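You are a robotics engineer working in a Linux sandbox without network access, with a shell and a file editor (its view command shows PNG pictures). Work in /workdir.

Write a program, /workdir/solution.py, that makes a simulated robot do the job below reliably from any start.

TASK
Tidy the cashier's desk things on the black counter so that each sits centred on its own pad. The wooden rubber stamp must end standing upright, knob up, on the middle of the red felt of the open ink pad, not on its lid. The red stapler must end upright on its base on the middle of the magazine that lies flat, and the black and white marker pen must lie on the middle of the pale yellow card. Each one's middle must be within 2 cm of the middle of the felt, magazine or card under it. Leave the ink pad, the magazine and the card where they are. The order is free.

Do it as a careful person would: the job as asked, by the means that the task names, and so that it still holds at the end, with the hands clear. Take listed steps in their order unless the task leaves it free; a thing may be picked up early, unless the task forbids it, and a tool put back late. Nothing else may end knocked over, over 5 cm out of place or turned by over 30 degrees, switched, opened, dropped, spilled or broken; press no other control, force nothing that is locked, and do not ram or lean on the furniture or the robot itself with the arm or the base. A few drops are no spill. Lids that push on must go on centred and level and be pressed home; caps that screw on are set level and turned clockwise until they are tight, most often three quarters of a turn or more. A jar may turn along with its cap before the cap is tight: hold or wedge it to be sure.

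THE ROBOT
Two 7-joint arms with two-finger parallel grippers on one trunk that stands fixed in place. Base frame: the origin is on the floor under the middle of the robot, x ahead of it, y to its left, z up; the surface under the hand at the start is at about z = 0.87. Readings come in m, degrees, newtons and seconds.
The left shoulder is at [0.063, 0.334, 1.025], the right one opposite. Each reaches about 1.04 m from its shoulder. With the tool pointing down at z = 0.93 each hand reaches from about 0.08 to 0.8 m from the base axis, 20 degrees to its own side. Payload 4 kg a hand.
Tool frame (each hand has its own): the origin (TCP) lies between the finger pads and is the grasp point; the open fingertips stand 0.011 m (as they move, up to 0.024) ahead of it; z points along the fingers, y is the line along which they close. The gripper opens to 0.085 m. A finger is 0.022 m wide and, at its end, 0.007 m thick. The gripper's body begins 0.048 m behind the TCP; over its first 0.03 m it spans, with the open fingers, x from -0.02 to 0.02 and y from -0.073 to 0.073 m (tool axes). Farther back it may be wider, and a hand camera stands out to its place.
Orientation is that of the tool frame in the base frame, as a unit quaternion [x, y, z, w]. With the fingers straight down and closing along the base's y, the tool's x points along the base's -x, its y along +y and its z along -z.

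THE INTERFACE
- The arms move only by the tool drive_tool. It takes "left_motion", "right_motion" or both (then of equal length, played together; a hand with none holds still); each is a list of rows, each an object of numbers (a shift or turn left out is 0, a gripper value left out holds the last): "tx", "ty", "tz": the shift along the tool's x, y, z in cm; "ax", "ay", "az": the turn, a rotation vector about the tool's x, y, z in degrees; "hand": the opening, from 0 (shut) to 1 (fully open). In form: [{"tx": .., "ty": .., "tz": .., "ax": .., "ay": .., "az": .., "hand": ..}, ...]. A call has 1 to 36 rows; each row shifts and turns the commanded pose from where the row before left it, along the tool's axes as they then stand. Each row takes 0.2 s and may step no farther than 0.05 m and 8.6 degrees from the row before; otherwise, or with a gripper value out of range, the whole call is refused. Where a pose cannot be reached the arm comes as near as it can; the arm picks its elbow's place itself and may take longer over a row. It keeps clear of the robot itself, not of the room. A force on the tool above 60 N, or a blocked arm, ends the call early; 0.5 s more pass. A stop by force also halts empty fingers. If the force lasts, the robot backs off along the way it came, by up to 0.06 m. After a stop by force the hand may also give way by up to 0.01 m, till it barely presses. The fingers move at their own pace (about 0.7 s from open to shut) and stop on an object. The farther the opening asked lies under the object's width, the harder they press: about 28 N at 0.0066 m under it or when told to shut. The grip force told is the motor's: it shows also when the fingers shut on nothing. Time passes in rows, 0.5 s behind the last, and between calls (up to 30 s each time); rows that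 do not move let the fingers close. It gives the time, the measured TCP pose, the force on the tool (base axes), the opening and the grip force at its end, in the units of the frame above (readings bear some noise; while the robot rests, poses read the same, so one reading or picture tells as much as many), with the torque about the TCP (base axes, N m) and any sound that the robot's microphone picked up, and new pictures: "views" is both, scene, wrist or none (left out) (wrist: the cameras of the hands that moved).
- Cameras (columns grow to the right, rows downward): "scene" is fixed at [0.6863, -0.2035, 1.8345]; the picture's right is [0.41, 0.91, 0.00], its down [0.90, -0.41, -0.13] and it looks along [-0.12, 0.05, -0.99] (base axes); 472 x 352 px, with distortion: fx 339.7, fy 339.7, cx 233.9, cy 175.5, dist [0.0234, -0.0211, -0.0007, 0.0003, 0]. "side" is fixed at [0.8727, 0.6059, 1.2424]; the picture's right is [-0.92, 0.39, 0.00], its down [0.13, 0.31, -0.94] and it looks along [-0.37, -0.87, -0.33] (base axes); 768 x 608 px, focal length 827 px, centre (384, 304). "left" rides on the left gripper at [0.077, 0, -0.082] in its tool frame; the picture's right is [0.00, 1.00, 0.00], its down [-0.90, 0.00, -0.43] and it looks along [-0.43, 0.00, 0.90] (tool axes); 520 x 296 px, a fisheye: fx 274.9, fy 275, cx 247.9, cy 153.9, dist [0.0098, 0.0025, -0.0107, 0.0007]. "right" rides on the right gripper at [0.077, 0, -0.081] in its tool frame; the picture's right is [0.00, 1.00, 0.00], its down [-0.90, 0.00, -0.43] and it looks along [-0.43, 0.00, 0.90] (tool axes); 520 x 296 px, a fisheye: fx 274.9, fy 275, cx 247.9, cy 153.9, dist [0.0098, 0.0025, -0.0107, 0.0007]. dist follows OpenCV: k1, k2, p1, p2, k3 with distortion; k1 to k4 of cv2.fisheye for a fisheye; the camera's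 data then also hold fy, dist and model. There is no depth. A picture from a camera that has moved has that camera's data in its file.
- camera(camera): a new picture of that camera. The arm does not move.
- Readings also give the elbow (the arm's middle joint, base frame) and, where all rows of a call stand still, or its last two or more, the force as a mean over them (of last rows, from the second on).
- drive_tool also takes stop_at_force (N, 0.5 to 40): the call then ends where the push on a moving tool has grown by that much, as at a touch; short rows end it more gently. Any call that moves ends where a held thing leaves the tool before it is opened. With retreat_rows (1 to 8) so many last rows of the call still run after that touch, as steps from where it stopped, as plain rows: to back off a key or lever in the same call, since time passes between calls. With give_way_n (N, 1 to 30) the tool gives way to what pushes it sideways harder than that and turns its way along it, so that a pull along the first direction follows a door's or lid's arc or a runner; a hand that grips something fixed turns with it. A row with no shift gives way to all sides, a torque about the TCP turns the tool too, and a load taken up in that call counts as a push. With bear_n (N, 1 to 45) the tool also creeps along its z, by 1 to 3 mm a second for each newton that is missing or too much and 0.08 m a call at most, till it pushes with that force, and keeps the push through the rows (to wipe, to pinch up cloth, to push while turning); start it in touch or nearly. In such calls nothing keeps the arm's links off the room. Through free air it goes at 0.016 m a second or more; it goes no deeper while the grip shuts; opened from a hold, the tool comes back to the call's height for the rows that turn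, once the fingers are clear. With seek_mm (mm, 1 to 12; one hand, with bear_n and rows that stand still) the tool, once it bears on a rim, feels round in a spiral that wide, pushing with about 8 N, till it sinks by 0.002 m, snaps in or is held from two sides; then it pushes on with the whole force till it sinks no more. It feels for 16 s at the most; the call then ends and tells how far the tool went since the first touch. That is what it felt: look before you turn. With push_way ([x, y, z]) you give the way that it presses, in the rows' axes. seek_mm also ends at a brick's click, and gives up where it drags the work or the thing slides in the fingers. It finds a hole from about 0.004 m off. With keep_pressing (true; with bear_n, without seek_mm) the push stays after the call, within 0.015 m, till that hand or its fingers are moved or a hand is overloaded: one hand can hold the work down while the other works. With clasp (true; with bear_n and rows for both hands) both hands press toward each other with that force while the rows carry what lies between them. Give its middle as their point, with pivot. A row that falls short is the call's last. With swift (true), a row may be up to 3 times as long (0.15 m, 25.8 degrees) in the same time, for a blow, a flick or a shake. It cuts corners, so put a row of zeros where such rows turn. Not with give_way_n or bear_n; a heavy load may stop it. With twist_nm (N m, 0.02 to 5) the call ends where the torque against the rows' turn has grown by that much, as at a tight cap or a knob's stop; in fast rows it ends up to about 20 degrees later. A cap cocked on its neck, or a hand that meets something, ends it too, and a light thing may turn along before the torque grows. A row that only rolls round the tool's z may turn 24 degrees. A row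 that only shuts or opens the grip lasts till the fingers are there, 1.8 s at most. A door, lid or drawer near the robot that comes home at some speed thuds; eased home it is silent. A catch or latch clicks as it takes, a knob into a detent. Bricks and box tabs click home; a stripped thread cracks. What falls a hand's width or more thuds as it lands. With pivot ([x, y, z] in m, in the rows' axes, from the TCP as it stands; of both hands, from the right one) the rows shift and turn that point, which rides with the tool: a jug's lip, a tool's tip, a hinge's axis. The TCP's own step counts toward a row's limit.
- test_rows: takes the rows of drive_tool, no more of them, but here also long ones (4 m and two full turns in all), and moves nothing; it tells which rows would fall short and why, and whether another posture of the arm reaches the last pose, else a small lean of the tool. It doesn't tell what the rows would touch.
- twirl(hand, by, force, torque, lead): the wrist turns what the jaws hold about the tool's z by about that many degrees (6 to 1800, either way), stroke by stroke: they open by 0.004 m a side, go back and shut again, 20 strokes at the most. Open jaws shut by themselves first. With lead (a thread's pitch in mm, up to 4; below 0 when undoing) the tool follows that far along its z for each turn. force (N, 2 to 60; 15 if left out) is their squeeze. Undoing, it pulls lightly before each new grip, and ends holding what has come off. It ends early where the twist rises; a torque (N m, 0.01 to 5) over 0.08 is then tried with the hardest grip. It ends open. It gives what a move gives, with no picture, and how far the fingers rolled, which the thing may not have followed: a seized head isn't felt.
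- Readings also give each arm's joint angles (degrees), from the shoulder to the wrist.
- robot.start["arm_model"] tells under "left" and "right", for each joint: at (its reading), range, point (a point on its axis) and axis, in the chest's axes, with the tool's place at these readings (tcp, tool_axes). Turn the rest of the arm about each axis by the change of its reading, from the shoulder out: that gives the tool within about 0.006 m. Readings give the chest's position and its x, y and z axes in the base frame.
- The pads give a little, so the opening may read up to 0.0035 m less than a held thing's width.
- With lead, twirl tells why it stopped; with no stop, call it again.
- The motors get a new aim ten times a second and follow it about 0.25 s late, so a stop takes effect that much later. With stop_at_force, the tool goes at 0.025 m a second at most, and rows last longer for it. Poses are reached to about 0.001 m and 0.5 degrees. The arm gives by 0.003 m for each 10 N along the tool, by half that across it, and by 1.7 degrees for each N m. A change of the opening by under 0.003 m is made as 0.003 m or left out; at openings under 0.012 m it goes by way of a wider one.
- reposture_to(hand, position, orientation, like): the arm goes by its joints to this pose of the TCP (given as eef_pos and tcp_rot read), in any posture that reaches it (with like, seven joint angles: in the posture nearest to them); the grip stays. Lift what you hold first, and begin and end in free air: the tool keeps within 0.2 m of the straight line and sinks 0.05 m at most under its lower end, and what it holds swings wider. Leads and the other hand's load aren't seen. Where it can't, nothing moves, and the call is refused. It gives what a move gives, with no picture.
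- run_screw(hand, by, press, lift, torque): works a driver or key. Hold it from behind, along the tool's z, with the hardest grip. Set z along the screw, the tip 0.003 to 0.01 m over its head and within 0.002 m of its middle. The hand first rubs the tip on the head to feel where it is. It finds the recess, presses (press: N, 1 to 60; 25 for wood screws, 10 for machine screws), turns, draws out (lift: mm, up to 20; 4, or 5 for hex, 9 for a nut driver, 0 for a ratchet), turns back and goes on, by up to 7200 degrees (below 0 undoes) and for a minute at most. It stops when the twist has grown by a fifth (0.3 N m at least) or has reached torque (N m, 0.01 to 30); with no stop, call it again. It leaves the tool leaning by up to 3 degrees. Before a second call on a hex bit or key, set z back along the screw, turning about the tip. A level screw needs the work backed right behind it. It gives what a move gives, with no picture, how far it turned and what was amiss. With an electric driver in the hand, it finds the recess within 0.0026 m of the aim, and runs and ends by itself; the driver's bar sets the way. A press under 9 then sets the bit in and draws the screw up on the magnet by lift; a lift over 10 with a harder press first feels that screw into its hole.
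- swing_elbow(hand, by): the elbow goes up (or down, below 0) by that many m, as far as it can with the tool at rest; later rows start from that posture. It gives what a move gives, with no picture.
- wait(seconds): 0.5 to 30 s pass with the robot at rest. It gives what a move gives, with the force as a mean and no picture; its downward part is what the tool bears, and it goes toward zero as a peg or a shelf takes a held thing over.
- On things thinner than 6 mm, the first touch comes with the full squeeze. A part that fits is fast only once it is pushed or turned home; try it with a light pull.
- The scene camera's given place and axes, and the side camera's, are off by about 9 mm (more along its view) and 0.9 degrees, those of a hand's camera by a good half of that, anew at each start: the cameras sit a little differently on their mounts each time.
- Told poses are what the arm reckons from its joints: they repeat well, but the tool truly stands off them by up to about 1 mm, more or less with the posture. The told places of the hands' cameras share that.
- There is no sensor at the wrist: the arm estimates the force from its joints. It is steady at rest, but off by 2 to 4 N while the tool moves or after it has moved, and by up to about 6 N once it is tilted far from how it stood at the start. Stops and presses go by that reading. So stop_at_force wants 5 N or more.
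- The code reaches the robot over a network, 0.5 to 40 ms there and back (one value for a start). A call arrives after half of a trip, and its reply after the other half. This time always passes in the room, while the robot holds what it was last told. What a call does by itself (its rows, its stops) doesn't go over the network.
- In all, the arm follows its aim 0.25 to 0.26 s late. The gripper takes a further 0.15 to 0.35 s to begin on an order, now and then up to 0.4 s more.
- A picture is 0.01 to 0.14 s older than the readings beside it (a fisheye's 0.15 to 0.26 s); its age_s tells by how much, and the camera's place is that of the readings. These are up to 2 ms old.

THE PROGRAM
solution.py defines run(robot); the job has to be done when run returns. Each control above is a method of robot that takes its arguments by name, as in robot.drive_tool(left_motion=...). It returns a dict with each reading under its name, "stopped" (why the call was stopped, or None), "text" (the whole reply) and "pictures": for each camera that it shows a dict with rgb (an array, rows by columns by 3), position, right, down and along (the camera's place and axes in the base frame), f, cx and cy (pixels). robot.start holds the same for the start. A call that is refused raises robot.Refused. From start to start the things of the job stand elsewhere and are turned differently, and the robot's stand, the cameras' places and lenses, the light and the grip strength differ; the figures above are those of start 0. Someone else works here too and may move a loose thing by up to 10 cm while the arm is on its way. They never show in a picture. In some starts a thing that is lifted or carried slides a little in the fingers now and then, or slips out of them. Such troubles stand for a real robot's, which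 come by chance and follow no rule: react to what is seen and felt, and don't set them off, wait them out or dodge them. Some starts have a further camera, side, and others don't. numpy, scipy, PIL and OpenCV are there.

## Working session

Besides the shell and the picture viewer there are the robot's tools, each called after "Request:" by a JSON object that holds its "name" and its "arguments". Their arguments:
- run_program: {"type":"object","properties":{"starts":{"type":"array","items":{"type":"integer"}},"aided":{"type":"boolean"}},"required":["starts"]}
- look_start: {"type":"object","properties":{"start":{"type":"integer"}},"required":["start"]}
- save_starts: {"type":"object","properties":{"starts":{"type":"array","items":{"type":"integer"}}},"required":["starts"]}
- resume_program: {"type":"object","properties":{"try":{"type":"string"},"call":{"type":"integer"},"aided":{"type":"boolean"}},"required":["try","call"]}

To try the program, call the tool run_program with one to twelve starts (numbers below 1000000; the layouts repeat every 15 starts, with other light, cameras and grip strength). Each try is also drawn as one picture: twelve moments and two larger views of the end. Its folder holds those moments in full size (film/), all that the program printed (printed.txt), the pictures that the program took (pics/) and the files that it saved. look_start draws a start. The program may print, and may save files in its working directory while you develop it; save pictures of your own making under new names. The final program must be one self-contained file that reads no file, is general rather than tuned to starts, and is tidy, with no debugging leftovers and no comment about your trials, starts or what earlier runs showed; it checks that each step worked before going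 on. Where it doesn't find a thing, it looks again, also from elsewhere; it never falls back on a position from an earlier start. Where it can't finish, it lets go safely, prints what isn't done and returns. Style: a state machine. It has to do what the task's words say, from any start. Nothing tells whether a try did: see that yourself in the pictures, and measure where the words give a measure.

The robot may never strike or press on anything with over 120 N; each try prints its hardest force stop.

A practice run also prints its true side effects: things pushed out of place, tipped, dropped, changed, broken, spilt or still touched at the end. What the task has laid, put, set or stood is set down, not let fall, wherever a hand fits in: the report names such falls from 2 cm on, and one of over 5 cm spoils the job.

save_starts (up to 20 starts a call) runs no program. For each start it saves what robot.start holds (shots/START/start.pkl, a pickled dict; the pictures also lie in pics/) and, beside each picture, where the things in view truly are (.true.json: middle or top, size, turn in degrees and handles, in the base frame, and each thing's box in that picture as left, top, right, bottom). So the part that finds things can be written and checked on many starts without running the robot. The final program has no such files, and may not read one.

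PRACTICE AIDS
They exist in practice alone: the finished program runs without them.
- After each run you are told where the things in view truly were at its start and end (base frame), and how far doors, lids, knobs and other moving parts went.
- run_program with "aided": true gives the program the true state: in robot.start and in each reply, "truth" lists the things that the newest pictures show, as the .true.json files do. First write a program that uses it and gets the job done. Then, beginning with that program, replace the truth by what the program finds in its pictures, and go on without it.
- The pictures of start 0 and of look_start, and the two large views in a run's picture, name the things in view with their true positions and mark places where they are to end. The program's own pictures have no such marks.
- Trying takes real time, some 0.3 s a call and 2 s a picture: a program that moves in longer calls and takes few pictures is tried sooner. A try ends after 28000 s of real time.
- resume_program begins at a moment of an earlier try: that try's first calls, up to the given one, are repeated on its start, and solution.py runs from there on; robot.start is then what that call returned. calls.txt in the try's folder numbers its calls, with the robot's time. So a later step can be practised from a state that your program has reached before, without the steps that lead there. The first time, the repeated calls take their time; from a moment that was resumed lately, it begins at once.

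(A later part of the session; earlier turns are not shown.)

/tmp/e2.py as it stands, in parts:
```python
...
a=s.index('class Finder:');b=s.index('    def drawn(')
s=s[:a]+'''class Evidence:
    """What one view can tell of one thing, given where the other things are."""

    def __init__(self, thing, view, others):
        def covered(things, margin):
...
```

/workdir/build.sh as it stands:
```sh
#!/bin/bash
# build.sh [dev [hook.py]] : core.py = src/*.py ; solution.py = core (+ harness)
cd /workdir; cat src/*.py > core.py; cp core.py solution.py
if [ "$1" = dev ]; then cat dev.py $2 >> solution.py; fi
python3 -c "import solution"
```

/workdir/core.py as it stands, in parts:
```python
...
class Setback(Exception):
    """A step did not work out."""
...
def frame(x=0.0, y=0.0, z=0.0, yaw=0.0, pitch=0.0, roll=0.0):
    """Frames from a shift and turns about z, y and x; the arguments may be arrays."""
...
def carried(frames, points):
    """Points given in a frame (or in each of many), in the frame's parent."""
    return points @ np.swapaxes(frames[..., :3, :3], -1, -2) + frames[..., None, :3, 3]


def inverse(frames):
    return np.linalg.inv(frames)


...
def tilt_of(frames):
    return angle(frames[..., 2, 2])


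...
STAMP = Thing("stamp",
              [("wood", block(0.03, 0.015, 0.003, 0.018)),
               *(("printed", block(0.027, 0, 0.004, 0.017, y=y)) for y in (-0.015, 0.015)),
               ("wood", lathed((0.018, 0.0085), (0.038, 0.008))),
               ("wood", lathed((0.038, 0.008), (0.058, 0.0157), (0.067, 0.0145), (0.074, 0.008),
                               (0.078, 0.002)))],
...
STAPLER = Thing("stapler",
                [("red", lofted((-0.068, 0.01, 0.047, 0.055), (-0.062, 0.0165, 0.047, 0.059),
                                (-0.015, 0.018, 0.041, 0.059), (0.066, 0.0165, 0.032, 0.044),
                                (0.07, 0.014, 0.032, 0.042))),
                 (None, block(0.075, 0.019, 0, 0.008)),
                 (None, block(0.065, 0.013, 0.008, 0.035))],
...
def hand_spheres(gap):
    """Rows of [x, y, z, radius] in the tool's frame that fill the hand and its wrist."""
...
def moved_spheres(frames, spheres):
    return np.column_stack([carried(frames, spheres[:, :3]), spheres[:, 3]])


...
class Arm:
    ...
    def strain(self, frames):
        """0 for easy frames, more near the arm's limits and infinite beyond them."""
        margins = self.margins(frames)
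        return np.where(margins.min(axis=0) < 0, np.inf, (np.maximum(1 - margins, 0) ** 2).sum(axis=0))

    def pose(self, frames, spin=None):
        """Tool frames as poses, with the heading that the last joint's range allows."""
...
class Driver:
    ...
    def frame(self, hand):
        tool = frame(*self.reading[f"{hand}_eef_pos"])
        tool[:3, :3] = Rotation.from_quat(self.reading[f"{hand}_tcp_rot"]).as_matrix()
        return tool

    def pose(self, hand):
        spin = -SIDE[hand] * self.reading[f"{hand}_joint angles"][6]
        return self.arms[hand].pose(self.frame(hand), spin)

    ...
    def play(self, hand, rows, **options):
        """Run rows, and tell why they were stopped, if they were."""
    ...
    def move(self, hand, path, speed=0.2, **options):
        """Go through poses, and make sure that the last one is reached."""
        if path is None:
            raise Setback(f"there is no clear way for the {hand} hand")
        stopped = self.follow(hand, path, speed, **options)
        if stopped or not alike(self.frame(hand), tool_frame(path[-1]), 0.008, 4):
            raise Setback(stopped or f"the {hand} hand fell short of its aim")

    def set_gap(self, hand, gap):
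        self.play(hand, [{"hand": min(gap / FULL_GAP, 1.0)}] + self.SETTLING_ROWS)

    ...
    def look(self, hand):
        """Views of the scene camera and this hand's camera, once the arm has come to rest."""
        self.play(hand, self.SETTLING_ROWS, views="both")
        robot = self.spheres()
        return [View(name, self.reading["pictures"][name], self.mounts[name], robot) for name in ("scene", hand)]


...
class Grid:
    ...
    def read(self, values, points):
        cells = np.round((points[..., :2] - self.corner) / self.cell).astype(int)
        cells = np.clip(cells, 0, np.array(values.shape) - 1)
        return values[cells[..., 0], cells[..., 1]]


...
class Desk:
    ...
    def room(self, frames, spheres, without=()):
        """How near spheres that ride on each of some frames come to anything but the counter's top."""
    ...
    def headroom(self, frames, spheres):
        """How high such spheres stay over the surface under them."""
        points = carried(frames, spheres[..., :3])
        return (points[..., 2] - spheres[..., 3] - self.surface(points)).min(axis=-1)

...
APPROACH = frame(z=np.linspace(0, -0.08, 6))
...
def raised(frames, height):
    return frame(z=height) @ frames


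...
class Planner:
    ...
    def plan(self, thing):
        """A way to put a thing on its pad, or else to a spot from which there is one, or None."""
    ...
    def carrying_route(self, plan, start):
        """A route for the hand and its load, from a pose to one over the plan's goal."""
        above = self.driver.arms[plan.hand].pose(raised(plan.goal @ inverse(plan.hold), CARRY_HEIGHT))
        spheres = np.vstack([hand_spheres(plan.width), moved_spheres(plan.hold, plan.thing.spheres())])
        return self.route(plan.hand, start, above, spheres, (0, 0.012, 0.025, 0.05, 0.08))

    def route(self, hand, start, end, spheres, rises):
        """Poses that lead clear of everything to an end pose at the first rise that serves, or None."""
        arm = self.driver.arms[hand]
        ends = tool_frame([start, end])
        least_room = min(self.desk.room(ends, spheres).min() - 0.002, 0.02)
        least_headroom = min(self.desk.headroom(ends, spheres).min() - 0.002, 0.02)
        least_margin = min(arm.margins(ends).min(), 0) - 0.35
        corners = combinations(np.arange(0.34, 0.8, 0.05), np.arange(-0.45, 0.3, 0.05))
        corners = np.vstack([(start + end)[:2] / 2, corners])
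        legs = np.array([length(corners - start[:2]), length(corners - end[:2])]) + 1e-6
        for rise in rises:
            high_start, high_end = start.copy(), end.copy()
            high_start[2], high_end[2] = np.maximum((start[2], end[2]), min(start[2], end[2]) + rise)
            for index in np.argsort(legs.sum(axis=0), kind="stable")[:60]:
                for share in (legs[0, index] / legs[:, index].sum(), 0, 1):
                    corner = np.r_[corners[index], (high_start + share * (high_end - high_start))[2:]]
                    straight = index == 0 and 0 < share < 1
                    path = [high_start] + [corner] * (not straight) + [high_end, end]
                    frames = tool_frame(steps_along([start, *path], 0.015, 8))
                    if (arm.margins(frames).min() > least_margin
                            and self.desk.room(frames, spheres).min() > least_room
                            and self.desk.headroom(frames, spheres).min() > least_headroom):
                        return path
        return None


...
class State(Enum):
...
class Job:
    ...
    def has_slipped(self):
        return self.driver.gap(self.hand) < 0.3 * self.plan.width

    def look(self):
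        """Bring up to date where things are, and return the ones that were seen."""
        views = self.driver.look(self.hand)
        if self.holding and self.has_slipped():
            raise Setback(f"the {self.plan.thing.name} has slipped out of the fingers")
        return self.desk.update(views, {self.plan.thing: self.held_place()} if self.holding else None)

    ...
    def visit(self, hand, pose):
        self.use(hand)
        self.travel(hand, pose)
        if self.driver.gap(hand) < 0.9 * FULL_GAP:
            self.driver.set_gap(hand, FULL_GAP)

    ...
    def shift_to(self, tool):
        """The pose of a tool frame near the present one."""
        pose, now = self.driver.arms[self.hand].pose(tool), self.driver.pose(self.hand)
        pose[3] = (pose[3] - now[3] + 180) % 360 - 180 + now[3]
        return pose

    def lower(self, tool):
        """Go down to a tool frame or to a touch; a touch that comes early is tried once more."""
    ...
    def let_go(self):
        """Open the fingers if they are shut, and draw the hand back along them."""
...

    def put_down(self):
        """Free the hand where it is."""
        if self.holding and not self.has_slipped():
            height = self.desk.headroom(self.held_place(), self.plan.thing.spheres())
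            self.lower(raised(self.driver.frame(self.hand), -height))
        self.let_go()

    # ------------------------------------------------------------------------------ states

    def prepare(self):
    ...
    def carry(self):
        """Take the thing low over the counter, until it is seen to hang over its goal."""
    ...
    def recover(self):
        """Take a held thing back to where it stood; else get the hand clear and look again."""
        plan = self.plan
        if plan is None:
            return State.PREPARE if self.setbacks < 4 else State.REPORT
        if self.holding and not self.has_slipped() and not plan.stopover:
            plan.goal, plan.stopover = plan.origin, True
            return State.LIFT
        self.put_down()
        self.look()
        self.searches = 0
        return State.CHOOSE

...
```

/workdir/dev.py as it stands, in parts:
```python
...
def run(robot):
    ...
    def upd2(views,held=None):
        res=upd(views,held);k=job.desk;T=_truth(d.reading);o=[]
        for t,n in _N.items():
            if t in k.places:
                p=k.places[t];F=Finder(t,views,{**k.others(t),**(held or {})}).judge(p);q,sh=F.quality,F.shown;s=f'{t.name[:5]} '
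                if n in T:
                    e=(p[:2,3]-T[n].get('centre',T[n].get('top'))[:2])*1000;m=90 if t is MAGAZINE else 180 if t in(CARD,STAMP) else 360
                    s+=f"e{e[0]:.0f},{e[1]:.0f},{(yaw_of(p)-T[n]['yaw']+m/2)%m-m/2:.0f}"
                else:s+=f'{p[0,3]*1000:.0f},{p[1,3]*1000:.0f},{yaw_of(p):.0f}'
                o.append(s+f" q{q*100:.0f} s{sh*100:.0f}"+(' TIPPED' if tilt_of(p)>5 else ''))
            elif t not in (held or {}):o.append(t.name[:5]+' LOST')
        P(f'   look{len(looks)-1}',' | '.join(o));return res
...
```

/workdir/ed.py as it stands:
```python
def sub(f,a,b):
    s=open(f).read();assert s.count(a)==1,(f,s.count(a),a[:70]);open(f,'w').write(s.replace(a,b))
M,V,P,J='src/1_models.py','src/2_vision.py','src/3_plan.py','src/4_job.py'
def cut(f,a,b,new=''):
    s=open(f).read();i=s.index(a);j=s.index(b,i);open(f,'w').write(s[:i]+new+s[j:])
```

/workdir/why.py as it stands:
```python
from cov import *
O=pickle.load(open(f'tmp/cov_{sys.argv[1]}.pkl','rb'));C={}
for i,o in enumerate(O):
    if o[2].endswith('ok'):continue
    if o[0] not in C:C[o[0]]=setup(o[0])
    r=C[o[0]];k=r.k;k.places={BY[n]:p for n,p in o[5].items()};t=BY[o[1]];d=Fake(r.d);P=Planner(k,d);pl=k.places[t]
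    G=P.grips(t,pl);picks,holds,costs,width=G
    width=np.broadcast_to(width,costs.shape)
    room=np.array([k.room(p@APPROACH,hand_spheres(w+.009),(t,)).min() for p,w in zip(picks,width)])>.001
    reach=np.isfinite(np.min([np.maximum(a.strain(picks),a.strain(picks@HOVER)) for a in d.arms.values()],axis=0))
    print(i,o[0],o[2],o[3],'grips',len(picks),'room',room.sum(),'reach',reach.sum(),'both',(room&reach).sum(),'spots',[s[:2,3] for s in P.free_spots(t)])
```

```bash
cd /workdir && time python3 cov.py side 4 ; python3 why.py side | sed 's/array//g' | cut -c1-110;  time python3 cov.py endtoppled 3
```

```text
stapler {'stop ok': 55, 'stop stop ok': 3, 'HIGH stop ok': 2}
cpu max 6.407265836999997
17 012_start104 stapler HIGH stop ok [  0.635   0.038 148.64 ]
43 012_start110 stapler HIGH stop ok [  0.675  -0.051 138.351]
stamp {'stop HIGH ok': 10, 'HIGH ok': 16, 'ok': 5, 'NOCARRY': 3, 'stop ok': 8, 'stop NOCARRY': 1, 'HIGH stop ok': 1, 'stop NOWAYIN': 1}
cpu max 8.540081229000002
0 012_start100 stamp stop HIGH ok [  0.824  -0.278 327.722]
1 012_start100 stamp HIGH ok [  0.832  -0.379 102.506]
2 012_start100 stamp HIGH ok [  0.796  -0.329 147.066]
4 012_start101 stamp HIGH ok [  0.831  -0.156 245.123]
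5 012_start101 stamp HIGH ok [  0.72   -0.167 206.508]
6 012_start102 stamp NOCARRY [  0.775  -0.215 107.014]
7 012_start102 stamp NOCARRY [  0.779  -0.19  124.398]
9 012_start103 stamp stop HIGH ok [  0.691  -0.157 309.664]
10 012_start103 stamp HIGH ok [  0.719  -0.152 238.166]
11 012_start103 stamp NOCARRY [  0.709  -0.066 133.584]
12 012_start104 stamp stop HIGH ok [  0.536  -0.292 201.657]
13 012_start104 stamp stop HIGH ok [ 0.551 -0.367 21.765]
14 012_start104 stamp stop HIGH ok [  0.546  -0.301 165.344]
15 012_start105 stamp HIGH ok [ 0.79  -0.364 97.102]
22 012_start107 stamp stop NOCARRY [  0.753  -0.118 356.248]
25 012_start108 stamp HIGH stop ok [  0.686  -0.282 199.72 ]
26 012_start108 stamp HIGH ok [ 0.667 -0.152 67.459]
27 012_start109 stamp HIGH ok [  0.783  -0.124 181.399]
28 012_start109 stamp HIGH ok [  0.784  -0.178 287.369]
30 012_start110 stamp HIGH ok [  0.826  -0.299 180.801]
31 012_start110 stamp HIGH ok [ 0.803 -0.27  95.314]
32 012_start110 stamp HIGH ok [  0.805  -0.322 230.44 ]
34 012_start111 stamp HIGH ok [  0.671  -0.257 257.55 ]
35 012_start111 stamp stop HIGH ok [ 0.664 -0.278 28.027]
36 008_start7 stamp HIGH ok [  0.654  -0.227 199.259]
real	1m40.357s
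user	2m50.201s
sys	0m21.371s

real	1m36.318s
user	2m41.284s
sys	0m13.601s
```

```bash
cd /workdir && python3 - <<'E'
from ed import *
sub(P,'(0, 0.012, 0.025, 0.05, 0.08))','(0, 0.012, 0.025, 0.05, 0.08), (plan.thing,))')
sub(P,'def route(self, hand, start, end, spheres, rises):','def route(self, hand, start, end, spheres, rises, without=()):')
sub(P,'min(self.desk.room(ends, spheres).min()','min(self.desk.room(ends, spheres, without).min()')
sub(P,'and self.desk.room(frames, spheres).min()','and self.desk.room(frames, spheres, without).min()')
sub(M,'''    def set_gap(self, hand, gap):''','''    def settle(self, hand, **options):
        self.play(hand, self.SETTLING_ROWS, **options)

    def set_gap(self, hand, gap):''')
sub(M,'''self.play(hand, self.SETTLING_ROWS, views="both")''','''self.settle(hand, views="both")''')
sub(J,'''        if self.holding and not self.has_slipped() and not plan.stopover:
            plan.goal, plan.stopover = plan.origin, True
            return State.LIFT
        self.put_down()
        self.look()
''','''        self.driver.settle(self.hand)
        if self.holding and not self.has_slipped() and not plan.stopover:
            plan.goal, plan.stopover = plan.origin, True
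            return State.LIFT
        self.withdraw()
''')
sub(J,'''    def put_down(self):
        """Free the hand where it is."""''','''    def withdraw(self):
        """Free the hand where it is, and look over the counter from high up."""''')
sub(J,'''            self.lower(raised(self.driver.frame(self.hand), -height))
        self.let_go()
''','''            self.lower(raised(self.driver.frame(self.hand), -height))
        self.let_go()
        self.visit(self.hand, self.OVERVIEW[self.hand])
        self.look()
''')
sub(J,'''            self.put_down()
            self.visit(self.hand, self.OVERVIEW[self.hand])
            self.look()
        return State.REPORT''','''            self.withdraw()
        return State.REPORT''')
E
cat > hook_topple.py <<'E'


def _hook(job,P):
    """Practice only: lays the stamp (or stapler) over part way along its first carry."""
    rng=np.random.default_rng();target=_TARGET;carry=job.carry;done=[]
    def carry2():
        p=job.plan;d=job.driver;h=job.hand
        if p.thing is not target or done:return carry()
        done.append(1);k=job.desk;a=d.arms[h]
        spheres=np.vstack([hand_spheres(.06),moved_spheres(p.hold,p.thing.spheres())])
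        for n in range(3000):
            xy=p.origin[:2,3]+(p.goal[:2,3]-p.origin[:2,3])*rng.uniform()+rng.uniform(-.05,.05,2)
            tip=frame(roll=rng.choice([-1,1])*rng.uniform(45,60)) if target is STAPLER or rng.uniform()<.65 else frame(pitch=rng.choice([-1,1])*70)
            g=frame(*xy,.9,rng.uniform(0,360))@tip;g=raised(g,.006-k.headroom(g,p.thing.spheres()));t=g@inverse(p.hold)
            if not np.isfinite(a.strain(t@APPROACH)).all() or k.room(t@APPROACH,spheres).min()<.01 or k.headroom(t,hand_spheres(.06))<.004 or t[2,2]>-.45:continue
            path=job.planner.route(h,d.pose(h),a.pose(t),spheres,(.06,.1))
            if path:break
        else:return carry()
        d.move(h,path,.1);d.set_gap(h,.06);d.move(h,[job.shift_to(raised(t@frame(z=-.06),.04))]);d.set_gap(h,0)
        raise Setback('practice: toppled')
    job.carry=carry2
E
(echo; echo "_TARGET=STAMP"; cat hook_topple.py) > tmp/h.py; ./build.sh dev tmp/h.py
```

```text
(no output)
```

Request:
{"name": "run_program", "arguments": {"starts": [120,121,122,123,124,125,126,127], "aided": true}}

```text
start 120: the program ran to its end; ended at 254 s after 99 calls; force stops 0; side effects: none; picture: runs/013_start120/film.png
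truly, at the start (base frame, m): rubber stamp middle [0.807, -0.356, 0.909], turned 90.0 degrees; ink pad top [0.716, -0.37, 0.884], turned 90.0 degrees; stapler middle [0.527, -0.255, 0.886], turned 90.0 degrees; ruttlemay magazine middle [0.73, 0.08, 0.873], turned 90.0 degrees; marker pen middle [0.51, -0.024, 0.879], turned 90.0 degrees; rain check card middle [0.672, -0.202, 0.87], turned -151.0 degrees; stapler arm middle [0.527, -0.253, 0.911], turned to -0.0 degrees (shut 0.0, open 9.0); lid middle [0.445, -0.665, 1.123], turned -170.0 degrees; pineapple middle [0.57, -0.6, 1.005], turned 90.0 degrees; ink pad middle [0.68, -0.37, 0.878], turned 90.0 degrees; buttermilk bottle middle [0.445, -0.665, 0.999], turned -170.0 degrees
truly, at the end (base frame, m): rubber stamp middle [0.717, -0.37, 0.923], turned 121.0 degrees; ink pad top [0.716, -0.37, 0.884], turned 90.0 degrees; stapler middle [0.731, 0.078, 0.893], turned 105.0 degrees; ruttlemay magazine middle [0.73, 0.08, 0.873], turned 90.0 degrees; marker pen middle [0.675, -0.202, 0.879], turned 29.0 degrees; rain check card middle [0.672, -0.202, 0.87], turned -151.0 degrees; ink pad middle [0.68, -0.37, 0.878], turned 90.0 degrees; pineapple middle [0.57, -0.6, 1.005], turned 90.0 degrees; lid middle [0.445, -0.665, 1.123], turned -170.0 degrees
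truly, parts that move: stapler arm turns from 0 (shut) to 9 (open) degrees: -0 at the start, -0 to -0 on the way, -0 at the end
CARRY: practice: toppled
done: the stamp is 2 mm from the middle of the ink pad
done: the stapler is 0 mm from the middle of the magazine
done: the marker is 0 mm from the middle of the card

start 121: the program ran to its end; ended at 271 s after 111 calls; force stops 0; side effects: none; picture: runs/013_start121/film.png
truly, at the start (base frame, m): rubber stamp middle [0.865, -0.109, 0.909], turned 90.0 degrees; ink pad top [0.766, -0.37, 0.884], turned 90.0 degrees; stapler middle [0.426, -0.495, 0.886], turned 90.0 degrees; ruttlemay magazine middle [0.78, 0.08, 0.873], turned 90.0 degrees; marker pen middle [0.525, 0.031, 0.879], turned 90.0 degrees; rain check card middle [0.458, -0.24, 0.87], turned -30.0 degrees; stapler arm middle [0.426, -0.493, 0.911], turned to -0.0 degrees (shut 0.0, open 9.0); lid middle [0.495, -0.665, 1.123], turned -170.0 degrees; buttermilk bottle middle [0.495, -0.665, 0.999], turned -170.0 degrees; pineapple middle [0.62, -0.6, 1.005], turned 90.0 degrees; ink pad middle [0.73, -0.37, 0.878], turned 90.0 degrees
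truly, at the end (base frame, m): rubber stamp middle [0.767, -0.368, 0.923], turned -91.0 degrees; ink pad top [0.766, -0.37, 0.884], turned 90.0 degrees; stapler middle [0.782, 0.081, 0.893], turned -165.0 degrees; ruttlemay magazine middle [0.78, 0.08, 0.873], turned 90.0 degrees; marker pen middle [0.459, -0.238, 0.879], turned 150.0 degrees; rain check card middle [0.458, -0.24, 0.87], turned -30.0 degrees; ink pad middle [0.73, -0.37, 0.878], turned 90.0 degrees; lid middle [0.495, -0.665, 1.123], turned -170.0 degrees; pineapple middle [0.62, -0.6, 1.005], turned 90.0 degrees
truly, parts that move: stapler arm turns from 0 (shut) to 9 (open) degrees: -0 at the start, -0 to -0 on the way, -0 at the end
CARRY: practice: toppled
CARRY: stopped in row 33 (right hand): the held thing left the tool; the commanded pose is now the measured one
done: the stamp is 0 mm from the middle of the ink pad
done: the stapler is 0 mm from the middle of the magazine
done: the marker is 4 mm from the middle of the card

start 122: the program ran to its end; ended at 268 s after 110 calls; force stops 0; side effects: none; picture: runs/013_start122/film.png
truly, at the start (base frame, m): rubber stamp middle [0.79, -0.087, 0.909], turned 90.0 degrees; ink pad top [0.716, -0.37, 0.884], turned 90.0 degrees; stapler middle [0.559, -0.321, 0.886], turned 90.0 degrees; ruttlemay magazine middle [0.73, 0.08, 0.873], turned 90.0 degrees; marker pen middle [0.486, -0.307, 0.879], turned 90.0 degrees; rain check card middle [0.473, -0.157, 0.87], turned -26.0 degrees; stapler arm middle [0.559, -0.319, 0.911], turned to -0.0 degrees (shut 0.0, open 9.0); lid middle [0.445, -0.665, 1.123], turned -170.0 degrees; buttermilk bottle middle [0.445, -0.665, 0.999], turned -170.0 degrees; pineapple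 middle [0.57, -0.6, 1.005], turned 90.0 degrees
truly, at the end (base frame, m): rubber stamp middle [0.716, -0.371, 0.923], turned 104.0 degrees; ink pad top [0.716, -0.37, 0.884], turned 90.0 degrees; stapler middle [0.731, 0.082, 0.893], turned -165.0 degrees; ruttlemay magazine middle [0.73, 0.08, 0.873], turned 90.0 degrees; marker pen middle [0.472, -0.155, 0.879], turned 154.0 degrees; rain check card middle [0.473, -0.156, 0.87], turned -26.0 degrees; ink pad middle [0.68, -0.37, 0.878], turned 90.0 degrees; pineapple middle [0.57, -0.6, 1.005], turned 90.0 degrees; lid middle [0.445, -0.665, 1.123], turned -170.0 degrees
truly, parts that move: stapler arm turns from 0 (shut) to 9 (open) degrees: -0 at the start, -0 to -0 on the way, -0 at the end
CARRY: practice: toppled
GRIP: the stapler is no longer where it was
done: the stamp is 2 mm from the middle of the ink pad
done: the stapler is 1 mm from the middle of the magazine
done: the marker is 4 mm from the middle of the card

start 123: the program ran to its end; ended at 293 s after 120 calls; force stops 0; side effects: none; picture: runs/013_start123/film.png
truly, at the start (base frame, m): rubber stamp middle [0.748, -0.146, 0.909], turned 90.0 degrees; ink pad top [0.716, -0.37, 0.884], turned 90.0 degrees; stapler middle [0.442, -0.51, 0.886], turned 90.0 degrees; ruttlemay magazine middle [0.73, 0.08, 0.873], turned 90.0 degrees; marker pen middle [0.448, -0.206, 0.879], turned 90.0 degrees; rain check card middle [0.479, -0.089, 0.87], turned -174.0 degrees; lid middle [0.445, -0.665, 1.123], turned -170.0 degrees; stapler arm middle [0.442, -0.509, 0.911], turned to -0.0 degrees (shut 0.0, open 9.0); buttermilk bottle middle [0.445, -0.665, 0.999], turned -170.0 degrees; pineapple middle [0.57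, -0.6, 1.005], turned 90.0 degrees; ink pad middle [0.68, -0.37, 0.878], turned 90.0 degrees; gelatin box middle [0.385, -0.8, 0.92], turned 90.0 degrees
truly, at the end (base frame, m): rubber stamp middle [0.716, -0.369, 0.923], turned 104.0 degrees; ink pad top [0.716, -0.37, 0.884], turned 90.0 degrees; stapler middle [0.735, 0.082, 0.893], turned -164.0 degrees; ruttlemay magazine middle [0.73, 0.08, 0.873], turned 90.0 degrees; marker pen middle [0.481, -0.089, 0.879], turned 6.0 degrees; rain check card middle [0.479, -0.089, 0.87], turned -174.0 degrees; stapler arm middle [0.734, 0.082, 0.918], turned to -0.0 degrees (shut 0.0, open 9.0); ink pad middle [0.68, -0.37, 0.878], turned 90.0 degrees
truly, parts that move: stapler arm turns from 0 (shut) to 9 (open) degrees: -0 at the start, -0 to -0 on the way, -0 at the end
CARRY: practice: toppled
CARRY: stopped in row 9 (right hand): the held thing left the tool; the commanded pose is now the measured one
done: the stamp is 1 mm from the middle of the ink pad
done: the stapler is 4 mm from the middle of the magazine
done: the marker is 1 mm from the middle of the card

start 124: the program ran to its end; ended at 350 s after 126 calls; force stops 0; side effects: none; picture: runs/013_start124/film.png
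truly, at the start (base frame, m): rubber stamp middle [0.806, -0.064, 0.909], turned 90.0 degrees; ink pad top [0.716, -0.32, 0.884], turned 90.0 degrees; stapler middle [0.438, -0.426, 0.886], turned 90.0 degrees; ruttlemay magazine middle [0.73, 0.13, 0.873], turned 90.0 degrees; marker pen middle [0.423, -0.034, 0.879], turned 90.0 degrees; rain check card middle [0.364, -0.046, 0.87], turned 87.0 degrees; stapler arm middle [0.438, -0.424, 0.911], turned to -0.0 degrees (shut 0.0, open 9.0); lid middle [0.445, -0.615, 1.123], turned -170.0 degrees; buttermilk bottle middle [0.445, -0.615, 0.999], turned -170.0 degrees; pineapple middle [0.57, -0.55, 1.005], turned 90.0 degrees
truly, at the end (base frame, m): rubber stamp middle [0.716, -0.318, 0.923], turned -90.0 degrees; ink pad top [0.716, -0.32, 0.884], turned 90.0 degrees; stapler middle [0.728, 0.134, 0.893], turned -165.0 degrees; ruttlemay magazine middle [0.73, 0.13, 0.873], turned 90.0 degrees; marker pen middle [0.365, -0.046, 0.879], turned 103.0 degrees; rain check card middle [0.364, -0.046, 0.87], turned 87.0 degrees; stapler arm middle [0.727, 0.134, 0.918], turned to -0.0 degrees (shut 0.0, open 9.0); ink pad middle [0.68, -0.32, 0.878], turned 90.0 degrees
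truly, parts that move: stapler arm turns from 0 (shut) to 9 (open) degrees: -0 at the start, -0 to -0 on the way, -0 at the end
CARRY: practice: toppled
done: the stamp is 0 mm from the middle of the ink pad
done: the stapler is 4 mm from the middle of the magazine
done: the marker is 2 mm from the middle of the card

start 125: the program ran to its end; ended at 275 s after 108 calls; force stops 0; side effects: none; picture: runs/013_start125/film.png
truly, at the start (base frame, m): rubber stamp middle [0.775, -0.198, 0.909], turned 90.0 degrees; ink pad top [0.766, -0.42, 0.884], turned 90.0 degrees; stapler middle [0.512, -0.261, 0.886], turned 90.0 degrees; ruttlemay magazine middle [0.78, 0.03, 0.873], turned 90.0 degrees; marker pen middle [0.621, -0.167, 0.879], turned 90.0 degrees; rain check card middle [0.461, -0.07, 0.87], turned -56.0 degrees; stapler arm middle [0.512, -0.259, 0.911], turned to -0.0 degrees (shut 0.0, open 9.0); lid middle [0.495, -0.715, 1.123], turned -170.0 degrees; buttermilk bottle middle [0.495, -0.715, 0.999], turned -170.0 degrees; pineapple middle [0.62, -0.65, 1.005], turned 90.0 degrees; ink pad middle [0.73, -0.42, 0.878], turned 90.0 degrees
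truly, at the end (base frame, m): rubber stamp middle [0.769, -0.417, 0.923], turned 105.0 degrees; ink pad top [0.766, -0.42, 0.884], turned 90.0 degrees; stapler middle [0.781, 0.029, 0.893], turned 180.0 degrees; ruttlemay magazine middle [0.78, 0.03, 0.873], turned 90.0 degrees; marker pen middle [0.462, -0.068, 0.878], turned 124.0 degrees; rain check card middle [0.461, -0.07, 0.87], turned -56.0 degrees; ink pad middle [0.73, -0.42, 0.878], turned 90.0 degrees; stapler arm middle [0.78, 0.029, 0.918], turned to -0.0 degrees (shut 0.0, open 9.0)
truly, parts that move: stapler arm turns from 0 (shut) to 9 (open) degrees: -0 at the start, -0 to -0 on the way, -0 at the end
CARRY: practice: toppled
GRIP: the marker is no longer where it was
done: the stamp is 1 mm from the middle of the ink pad
done: the stapler is 1 mm from the middle of the magazine
done: the marker is 1 mm from the middle of the card

start 126: the program ran to its end; ended at 294 s after 115 calls; force stops 0; side effects: none; picture: runs/013_start126/film.png
truly, at the start (base frame, m): rubber stamp middle [0.665, -0.262, 0.909], turned 90.0 degrees; ink pad top [0.716, -0.37, 0.884], turned 90.0 degrees; stapler middle [0.533, -0.207, 0.886], turned 90.0 degrees; ruttlemay magazine middle [0.73, 0.08, 0.873], turned 90.0 degrees; marker pen middle [0.542, -0.015, 0.879], turned 90.0 degrees; rain check card middle [0.458, -0.032, 0.87], turned -167.0 degrees; stapler arm middle [0.533, -0.205, 0.911], turned to -0.0 degrees (shut 0.0, open 9.0); pineapple middle [0.57, -0.6, 1.005], turned 90.0 degrees; buttermilk bottle middle [0.445, -0.665, 0.999], turned -170.0 degrees; ink pad middle [0.68, -0.37, 0.878], turned 90.0 degrees
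truly, at the end (base frame, m): rubber stamp middle [0.714, -0.366, 0.923], turned 90.0 degrees; ink pad top [0.714, -0.366, 0.884], turned 90.0 degrees; stapler middle [0.731, 0.081, 0.893], turned -180.0 degrees; ruttlemay magazine middle [0.73, 0.08, 0.873], turned 90.0 degrees; marker pen middle [0.459, -0.034, 0.879], turned 13.0 degrees; rain check card middle [0.458, -0.032, 0.87], turned -167.0 degrees; ink pad middle [0.678, -0.366, 0.878], turned 90.0 degrees; pineapple middle [0.57, -0.6, 1.005], turned 90.0 degrees; lid middle [0.445, -0.665, 1.123], turned -170.0 degrees
truly, parts that move: stapler arm turns from 0 (shut) to 9 (open) degrees: -0 at the start, -0 to -0 on the way, -0 at the end
CARRY: practice: toppled
done: the stamp is 2 mm from the middle of the ink pad
done: the stapler is 2 mm from the middle of the magazine
done: the marker is 2 mm from the middle of the card

start 127: the program ran to its end; ended at 235 s after 96 calls; force stops 0; side effects: none; picture: runs/013_start127/film.png
truly, at the start (base frame, m): rubber stamp middle [0.619, -0.183, 0.909], turned 90.0 degrees; ink pad top [0.716, -0.37, 0.884], turned 90.0 degrees; stapler middle [0.515, -0.345, 0.886], turned 90.0 degrees; ruttlemay magazine middle [0.73, 0.08, 0.873], turned 90.0 degrees; marker pen middle [0.578, -0.328, 0.879], turned 90.0 degrees; rain check card middle [0.373, -0.026, 0.87], turned -102.0 degrees; stapler arm middle [0.515, -0.343, 0.911], turned to -0.0 degrees (shut 0.0, open 9.0); pineapple middle [0.57, -0.6, 1.005], turned 90.0 degrees; lid middle [0.445, -0.665, 1.123], turned -170.0 degrees; buttermilk bottle middle [0.445, -0.665, 0.999], turned -170.0 degrees; ink pad middle [0.68, -0.37, 0.878], turned 90.0 degrees
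truly, at the end (base frame, m): rubber stamp middle [0.718, -0.368, 0.923], turned 120.0 degrees; ink pad top [0.716, -0.37, 0.884], turned 90.0 degrees; stapler middle [0.729, 0.081, 0.893], turned -164.0 degrees; ruttlemay magazine middle [0.73, 0.08, 0.873], turned 90.0 degrees; marker pen middle [0.372, -0.026, 0.879], turned 78.0 degrees; rain check card middle [0.373, -0.026, 0.87], turned -102.0 degrees; ink pad middle [0.68, -0.37, 0.878], turned 90.0 degrees; pineapple middle [0.57, -0.6, 1.005], turned 90.0 degrees; lid middle [0.445, -0.665, 1.123], turned -170.0 degrees
truly, parts that move: stapler arm turns from 0 (shut) to 9 (open) degrees: -0 at the start, -0 to -0 on the way, -0 at the end
CARRY: practice: toppled
done: the stamp is 2 mm from the middle of the ink pad
done: the stapler is 1 mm from the middle of the magazine
done: the marker is 3 mm from the middle of the card
```

```bash
cd /workdir && cat > brief.py <<'E'
import sys,re,glob
key=sys.argv[1]
for g in sys.argv[2:]:
  for f in sorted(glob.glob(f'runs/{g}/trace.txt')):
    print('##',f);on=False;st=''
    for l in open(f):
        if '!!' in l:on=True;print('  ',l.strip()[:90]);continue
        if l.startswith('=='):st=l.split()[1];continue
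        if not on:continue
        if 'plan ' in l:
            if key not in l:on=False
            elif st=='CHOOSE':print('  ',re.sub(r'(\d\d)\.\d+',r'\1',l.strip())[:130])
        elif 'look' in l and st in('RECOVER','APPROACH','RELEASE','SEARCH'):print('    ',st,l.split()[0],[x.strip() for x in l.split(None,1)[1].split('|') if key in x or 'LOST' in x])
        elif st in('SET_DOWN','RELEASE','LIFT') and '->' in l:print('    ',st,l[l.index('gap'):l.index(' J')],l.split('|')[-1].strip()[:55])
E
python3 brief.py stamp '013_start12[3467]'
```

```text
## runs/013_start123/trace.txt
   !! Setback('stopped in row 9 (right hand): the held thing left the tool; the commanded pos
     RECOVER look22 ['stamp e-1,1,-6 q96 s65']
## runs/013_start124/trace.txt
## runs/013_start126/trace.txt
## runs/013_start127/trace.txt
```

```bash
cd /workdir && sed -i "s/if l.startswith('=='):st=l.split()\[1\];continue/if l.startswith('=='):st=l.split()[1];on|=st=='RECOVER';continue/" brief.py && python3 - <<'E'
s=open('/workdir/dev.py').read()
s=s.replace("e=(p[:2,3]-T[n]","e=(carried(p,np.array([[0,0,{STAMP:.039,STAPLER:.016}.get(t,0)]]))[0,:2]-T[n]").replace("(' TIPPED' if tilt_of(p)>5 else '')","(f' TIP{tilt_of(p):.0f}' if tilt_of(p)>5 else '')+(f\" true{T[n]['tilt']}\" if t in(STAMP,STAPLER) and n in T and T[n]['tilt']>3 else '')")
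open('/workdir/dev.py','w').write(s)
E
python3 brief.py stamp '013_start12[3467]'
```

```text
## runs/013_start123/trace.txt
     RECOVER look10 ['stamp e35,-19,1 q100 s73 TIPPED']
   plan stamp right pick 0.666 -0.148 0.896 -29 -40 -0.000 gap 0.056 set 0.708 -0.374 0.952 -150 50 -0.000 cost 3.33 stop False cpu 0
     APPROACH look11 ['stamp e35,-19,1 q99 s73 TIPPED']
     APPROACH look12 ['stamp e35,-19,1 q99 s73 TIPPED']
     LIFT gap 0.0307 F 3.5 0.1 -1.0 [0.692, -0.163, 0.921] y-120.0 t89 foot 0.905
     SET_DOWN gap 0.0307 F 2.9 0.0 -0.6 [0.718, -0.369, 0.943] y105.0 t1 foot 0.904 stopped in 
     SET_DOWN gap 0.0307 F 2.9 1.4 -0.5 [0.717, -0.368, 0.948] y105.0 t1 foot 0.908
     SET_DOWN gap 0.0307 F 3.3 0.5 4.2 [0.716, -0.369, 0.923] y105.0 t1 foot 0.884
     RELEASE gap 0.0451 F 4.1 0.2 0.3 [0.716, -0.369, 0.923] y104.0 t0 foot 0.884
     RELEASE gap 0.0451 F 2.7 2.1 -0.3 [0.716, -0.369, 0.923] y104.0 t0 foot 0.884
     RELEASE look17 ['stamp e-1,1,-6 q95 s65']
   !! Setback('stopped in row 9 (right hand): the held thing left the tool; the commanded pos
     RECOVER look22 ['stamp e-1,1,-6 q96 s65']
## runs/013_start124/trace.txt
     RECOVER look13 ['stamp LOST']
     SEARCH look14 ['stamp LOST']
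     SEARCH look15 ['stamp e10,-36,-2 q81 s80 TIPPED']
   plan stamp left pick 0.777 0.021 0.895 104 40 -0.000 gap 0.056 set 0.586 -0.069 0.934 -120 -70 -0.000 cost 3.92 stop True cpu 4.3
     APPROACH look16 ['stamp e10,-36,-2 q80 s80 TIPPED']
     LIFT gap 0.0313 F 0.2 -0.5 0.8 [0.785, -0.005, 0.928] y-75.0 t108 foot 0.886
     SET_DOWN gap 0.0313 F -2.7 1.4 5.6 [0.58, -0.08, 0.909] y-120.0 t1 foot 0.87
     RELEASE gap 0.0452 F -2.3 1.8 1.5 [0.58, -0.08, 0.909] y-120.0 t0 foot 0.87
     RELEASE gap 0.0452 F -1.1 0.9 3.9 [0.58, -0.08, 0.909] y-120.0 t0 foot 0.87
     RELEASE look21 ['stamp e0,-0,-0 q99 s79']
   plan stamp right pick 0.578 -0.080 0.943 -0.052 -10 -0.000 gap 0.056 set 0.713 -0.320 0.957 30 -10 -0.000 cost 0.63 stop False cpu
     APPROACH look22 ['stamp e0,-0,-0 q99 s65']
     LIFT gap 0.0308 F 0.4 -1.2 -1.0 [0.581, -0.08, 0.944] y-120.0 t0 foot 0.905
     SET_DOWN gap 0.0308 F 0.8 0.1 4.5 [0.716, -0.318, 0.923] y-90.0 t0 foot 0.884
     RELEASE gap 0.0452 F 1.3 0.2 0.1 [0.716, -0.318, 0.923] y-90.0 t0 foot 0.884
     RELEASE gap 0.0452 F -0.2 -0.1 -1.1 [0.716, -0.318, 0.923] y-90.0 t0 foot 0.884
     RELEASE look27 ['stamp e-1,-0,0 q96 s61']
## runs/013_start126/trace.txt
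     RECOVER look10 ['stamp e17,37,-0 q100 s66 TIPPED']
   plan stamp right pick 0.620 -0.343 0.901 -113 40 20 gap 0.056 set 0.703 -0.373 0.952 0.627 -50 20 cost 6.98 stop False cpu 0.5
     APPROACH look11 ['stamp e18,40,1 q96 s73 TIPPED']
     APPROACH look12 ['stamp e18,40,1 q97 s73 TIPPED']
     LIFT gap 0.0654 F 0.6 -2.4 -2.5 [0.638, -0.319, 0.921] y-21.0 t85 foot 0.902
     SET_DOWN gap 0.0654 F -0.1 -0.9 -0.8 [0.623, -0.079, 0.915] y51.0 t8 foot 0.872 stopped in r
     RELEASE gap 0.0802 F 0.1 -0.6 -1.2 [0.622, -0.086, 0.909] y56.0 t0 foot 0.87
     RELEASE gap 0.0802 F 1.4 -2.4 -1.0 [0.622, -0.086, 0.909] y56.0 t0 foot 0.87
     RELEASE look17 ['stamp e2,-0,0 q100 s73']
   plan stamp right pick 0.622 -0.087 0.943 26 -10 -0.000 gap 0.056 set 0.714 -0.367 0.957 60 -10 -0.000 cost 0.64 stop False cpu 0.2
     APPROACH look18 ['stamp e2,-0,0 q99 s62']
     LIFT gap 0.0312 F 0.8 -2.7 -2.3 [0.623, -0.087, 0.944] y56.0 t0 foot 0.905
     SET_DOWN gap 0.0312 F -1.4 -1.7 3.7 [0.714, -0.366, 0.923] y90.0 t0 foot 0.884
     RELEASE gap 0.0456 F -0.1 -1.6 0.3 [0.714, -0.366, 0.923] y90.0 t0 foot 0.884
     RELEASE gap 0.0456 F 0.4 -3.4 -0.4 [0.714, -0.366, 0.923] y90.0 t0 foot 0.884
     RELEASE look23 ['stamp e1,-1,3 q98 s59']
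## runs/013_start127/trace.txt
     RECOVER look10 ['stamp e6,-39,1 q100 s73 TIPPED']
   plan stamp right pick 0.618 -0.178 0.896 -81 -40 -0.000 gap 0.056 set 0.709 -0.373 0.952 -149 50 -0.000 cost 3.20 stop False cpu 0
     APPROACH look11 ['stamp e6,-39,1 q98 s73 TIPPED']
     APPROACH look12 ['stamp e6,-39,1 q94 s73 TIPPED']
     LIFT gap 0.0304 F 1.0 1.5 0.4 [0.623, -0.206, 0.92] y-171.0 t89 foot 0.904
     SET_DOWN gap 0.0304 F -0.3 -0.4 1.3 [0.718, -0.368, 0.923] y120.0 t1 foot 0.884
     RELEASE gap 0.0439 F -0.3 0.1 -0.3 [0.718, -0.368, 0.923] y120.0 t0 foot 0.884
     RELEASE gap 0.0439 F 0.4 -0.5 -1.0 [0.718, -0.368, 0.923] y120.0 t0 foot 0.884
     RELEASE look17 ['stamp e-3,-0,7 q91 s60']
```

```bash
cd /workdir && sed -n '/== RECOVER/,/== RELEASE/p' runs/013_start126/trace.txt | cut -c1-175 | head -40; python3 rp.py 013_start124 13h 14h 16h 013_start126 12h 14h 16h
```

```text
== RECOVER t=103.9
   r 3 -> 0.6025 -0.3268 1.0234 -67 13 40 gap 0.0000 F 0.9 -2.5 -1.2 J -31 20 -16 103 -45 41 -24 | [0.634, -0.32, 0.888] y-23.0 t85 foot 0.869 
   r 4 -> 0.6025 -0.3268 1.0234 -67 13 40 gap 0.0141 F 0.9 -2.5 -1.2 J -31 20 -16 103 -45 41 -24 | [0.634, -0.32, 0.888] y-23.0 t85 foot 0.869 
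   r 22 -> 0.5797 -0.2500 1.2003 0 -25 -0 gap 0.0141 F 1.8 -2.5 -2.9 J -1 13 -17 69 10 74 -15 | [0.634, -0.32, 0.888] y-23.0 t85 foot 0.869 
   r 4 -> 0.5798 -0.2500 1.2004 0 -25 -0 gap 0.0851 F 1.7 -2.5 -2.9 J -1 13 -17 69 10 74 -15 | [0.634, -0.32, 0.888] y-23.0 t85 foot 0.869 
   look10 stamp e17,37,-0 q100 s66 TIPPED | stapl e0,1,177 q99 s100 | marke e-1,-0,-1 q95 s74 | card e-0,-1,-0 q100 s100 | magaz e-1,1,0 q100 s100 | ink p e2,2,1 q100 s100
== CHOOSE t=114.8
   plan stamp right pick 0.620 -0.343 0.901 -113.372 40.000 20.000 gap 0.056 set 0.703 -0.373 0.952 0.627 -50.000 20.000 cost 6.98 stop False cpu 0.5
== APPROACH t=114.8
   r 33 -> 0.5750 -0.3758 0.9579 -114 40 20 gap 0.0851 F 1.2 -4.0 0.2 J -34 24 -10 112 -62 39 -46 | [0.634, -0.32, 0.888] y-23.0 t85 foot 0.869 
   look11 stamp e18,40,1 q96 s73 TIPPED | stapl e2,0,0 q99 s100 | marke e-1,-0,-1 q97 s74 | card e-0,-1,-0 q99 s100 | magaz e-1,1,0 q96 s100 | ink p e2,2,1 q94 s100
   plan stamp right pick 0.646 -0.294 0.897 -111.647 30.000 10.000 gap 0.086 set 0.611 -0.075 0.885 -30.000 -60.000 -0.000 cost 5.66 stop True cpu 3.4
== APPROACH t=124.6
   r 11 -> 0.6190 -0.3255 0.9652 -112 30 10 gap 0.0851 F -0.9 -1.4 2.0 J -17 28 -3 94 -36 48 -78 | [0.634, -0.32, 0.888] y-23.0 t85 foot 0.869 
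   look12 stamp e18,40,1 q97 s73 TIPPED | stapl e0,2,-0 q98 s100 | marke e-1,-0,-1 q99 s74 | card e-0,-1,-0 q100 s100 | magaz e-1,1,0 q99 s100 | ink p e2,2,1 q100 s100
   plan stamp right pick 0.646 -0.294 0.897 -111.647 30.000 10.000 gap 0.086 set 0.611 -0.075 0.885 -30.000 -60.000 -0.000 cost 5.17 stop True cpu 3.4
== GRIP t=131.8
   r 4 -> 0.6187 -0.3255 0.9657 -112 30 10 gap 0.0851 F -0.9 -1.5 1.9 J -17 28 -3 94 -36 48 -78 | [0.634, -0.32, 0.888] y-23.0 t85 foot 0.869 
   r 8 -> 0.6285 -0.3129 0.9391 -112 30 10 gap 0.0851 F 0.3 -2.3 1.4 J -15 32 -4 94 -37 45 -78 | [0.634, -0.32, 0.888] y-23.0 t85 foot 0.869 
   look13 stamp e17,39,1 q99 s74 TIPPED | stapl e0,2,-0 q97 s100 | marke e-1,-0,-1 q100 s74 | card e-0,-1,-0 q100 s100 | magaz e-1,1,0 q100 s100 | ink p e2,2,1 q100 s100
   r 12 -> 0.6452 -0.2933 0.8971 -112 30 10 gap 0.0851 F -0.1 -1.9 0.7 J -15 36 -7 94 -38 38 -76 | [0.634, -0.32, 0.888] y-23.0 t85 foot 0.869 
   look14 stamp e17,39,1 q97 s74 TIPPED | stapl e0,2,-0 q96 s100 | marke e-1,-0,-1 q100 s74 | card e-0,-1,-0 q100 s100 | magaz e-1,1,0 q99 s100 | ink p e4,0,1 q99 s77
   r 4 -> 0.6468 -0.2946 0.9006 -111 30 11 gap 0.0654 F -0.1 -1.8 4.5 J -15 36 -7 94 -38 38 -76 | [0.639, -0.32, 0.888] y-21.0 t85 foot 0.869 
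== LIFT t=146.6
   r 5 -> 0.6457 -0.2934 0.9334 -111 30 10 gap 0.0654 F 0.6 -2.4 -2.5 J -14 33 -5 92 -36 44 -80 | [0.638, -0.319, 0.921] y-21.0 t85 foot 0.902 
   look15 stapl e0,2,-0 q95 s100 | marke e-1,-0,-1 q98 s74 | card e-0,-1,-0 q100 s100 | magaz e-1,1,0 q99 s100 | ink p e1,1,1 q100 s97
== CARRY t=149.3
   r 32 -> 0.6110 -0.0739 0.9195 -29 -60 -1 gap 0.0654 F 0.6 -3.8 -1.2 J 70 49 32 95 56 44 -124 | [0.623, -0.078, 0.946] y51.0 t8 foot 0.903 
   look16 stapl e0,2,-0 q100 s100 | marke e-1,-0,-1 q0 s0 | card e-0,-1,-0 q100 s42 | magaz e-1,1,0 q100 s96 | ink p e1,1,1 q98 s100
== CARRY t=157.7
   r 2 -> 0.6110 -0.0746 0.9205 -30 -60 1 gap 0.0654 F 0.6 -3.6 -1.2 J 70 49 32 95 57 43 -125 | [0.623, -0.079, 0.947] y51.0 t8 foot 0.904 
== SET_DOWN t=158.9
   r 17 -> 0.6108 -0.0744 0.8882 -30 -60 0 gap 0.0654 F -0.1 -0.9 -0.8 J 71 53 33 96 57 41 -128 | [0.623, -0.079, 0.915] y51.0 t8 foot 0.872 stopped in row 17 (right hand): th
== RELEASE t=162.8
```

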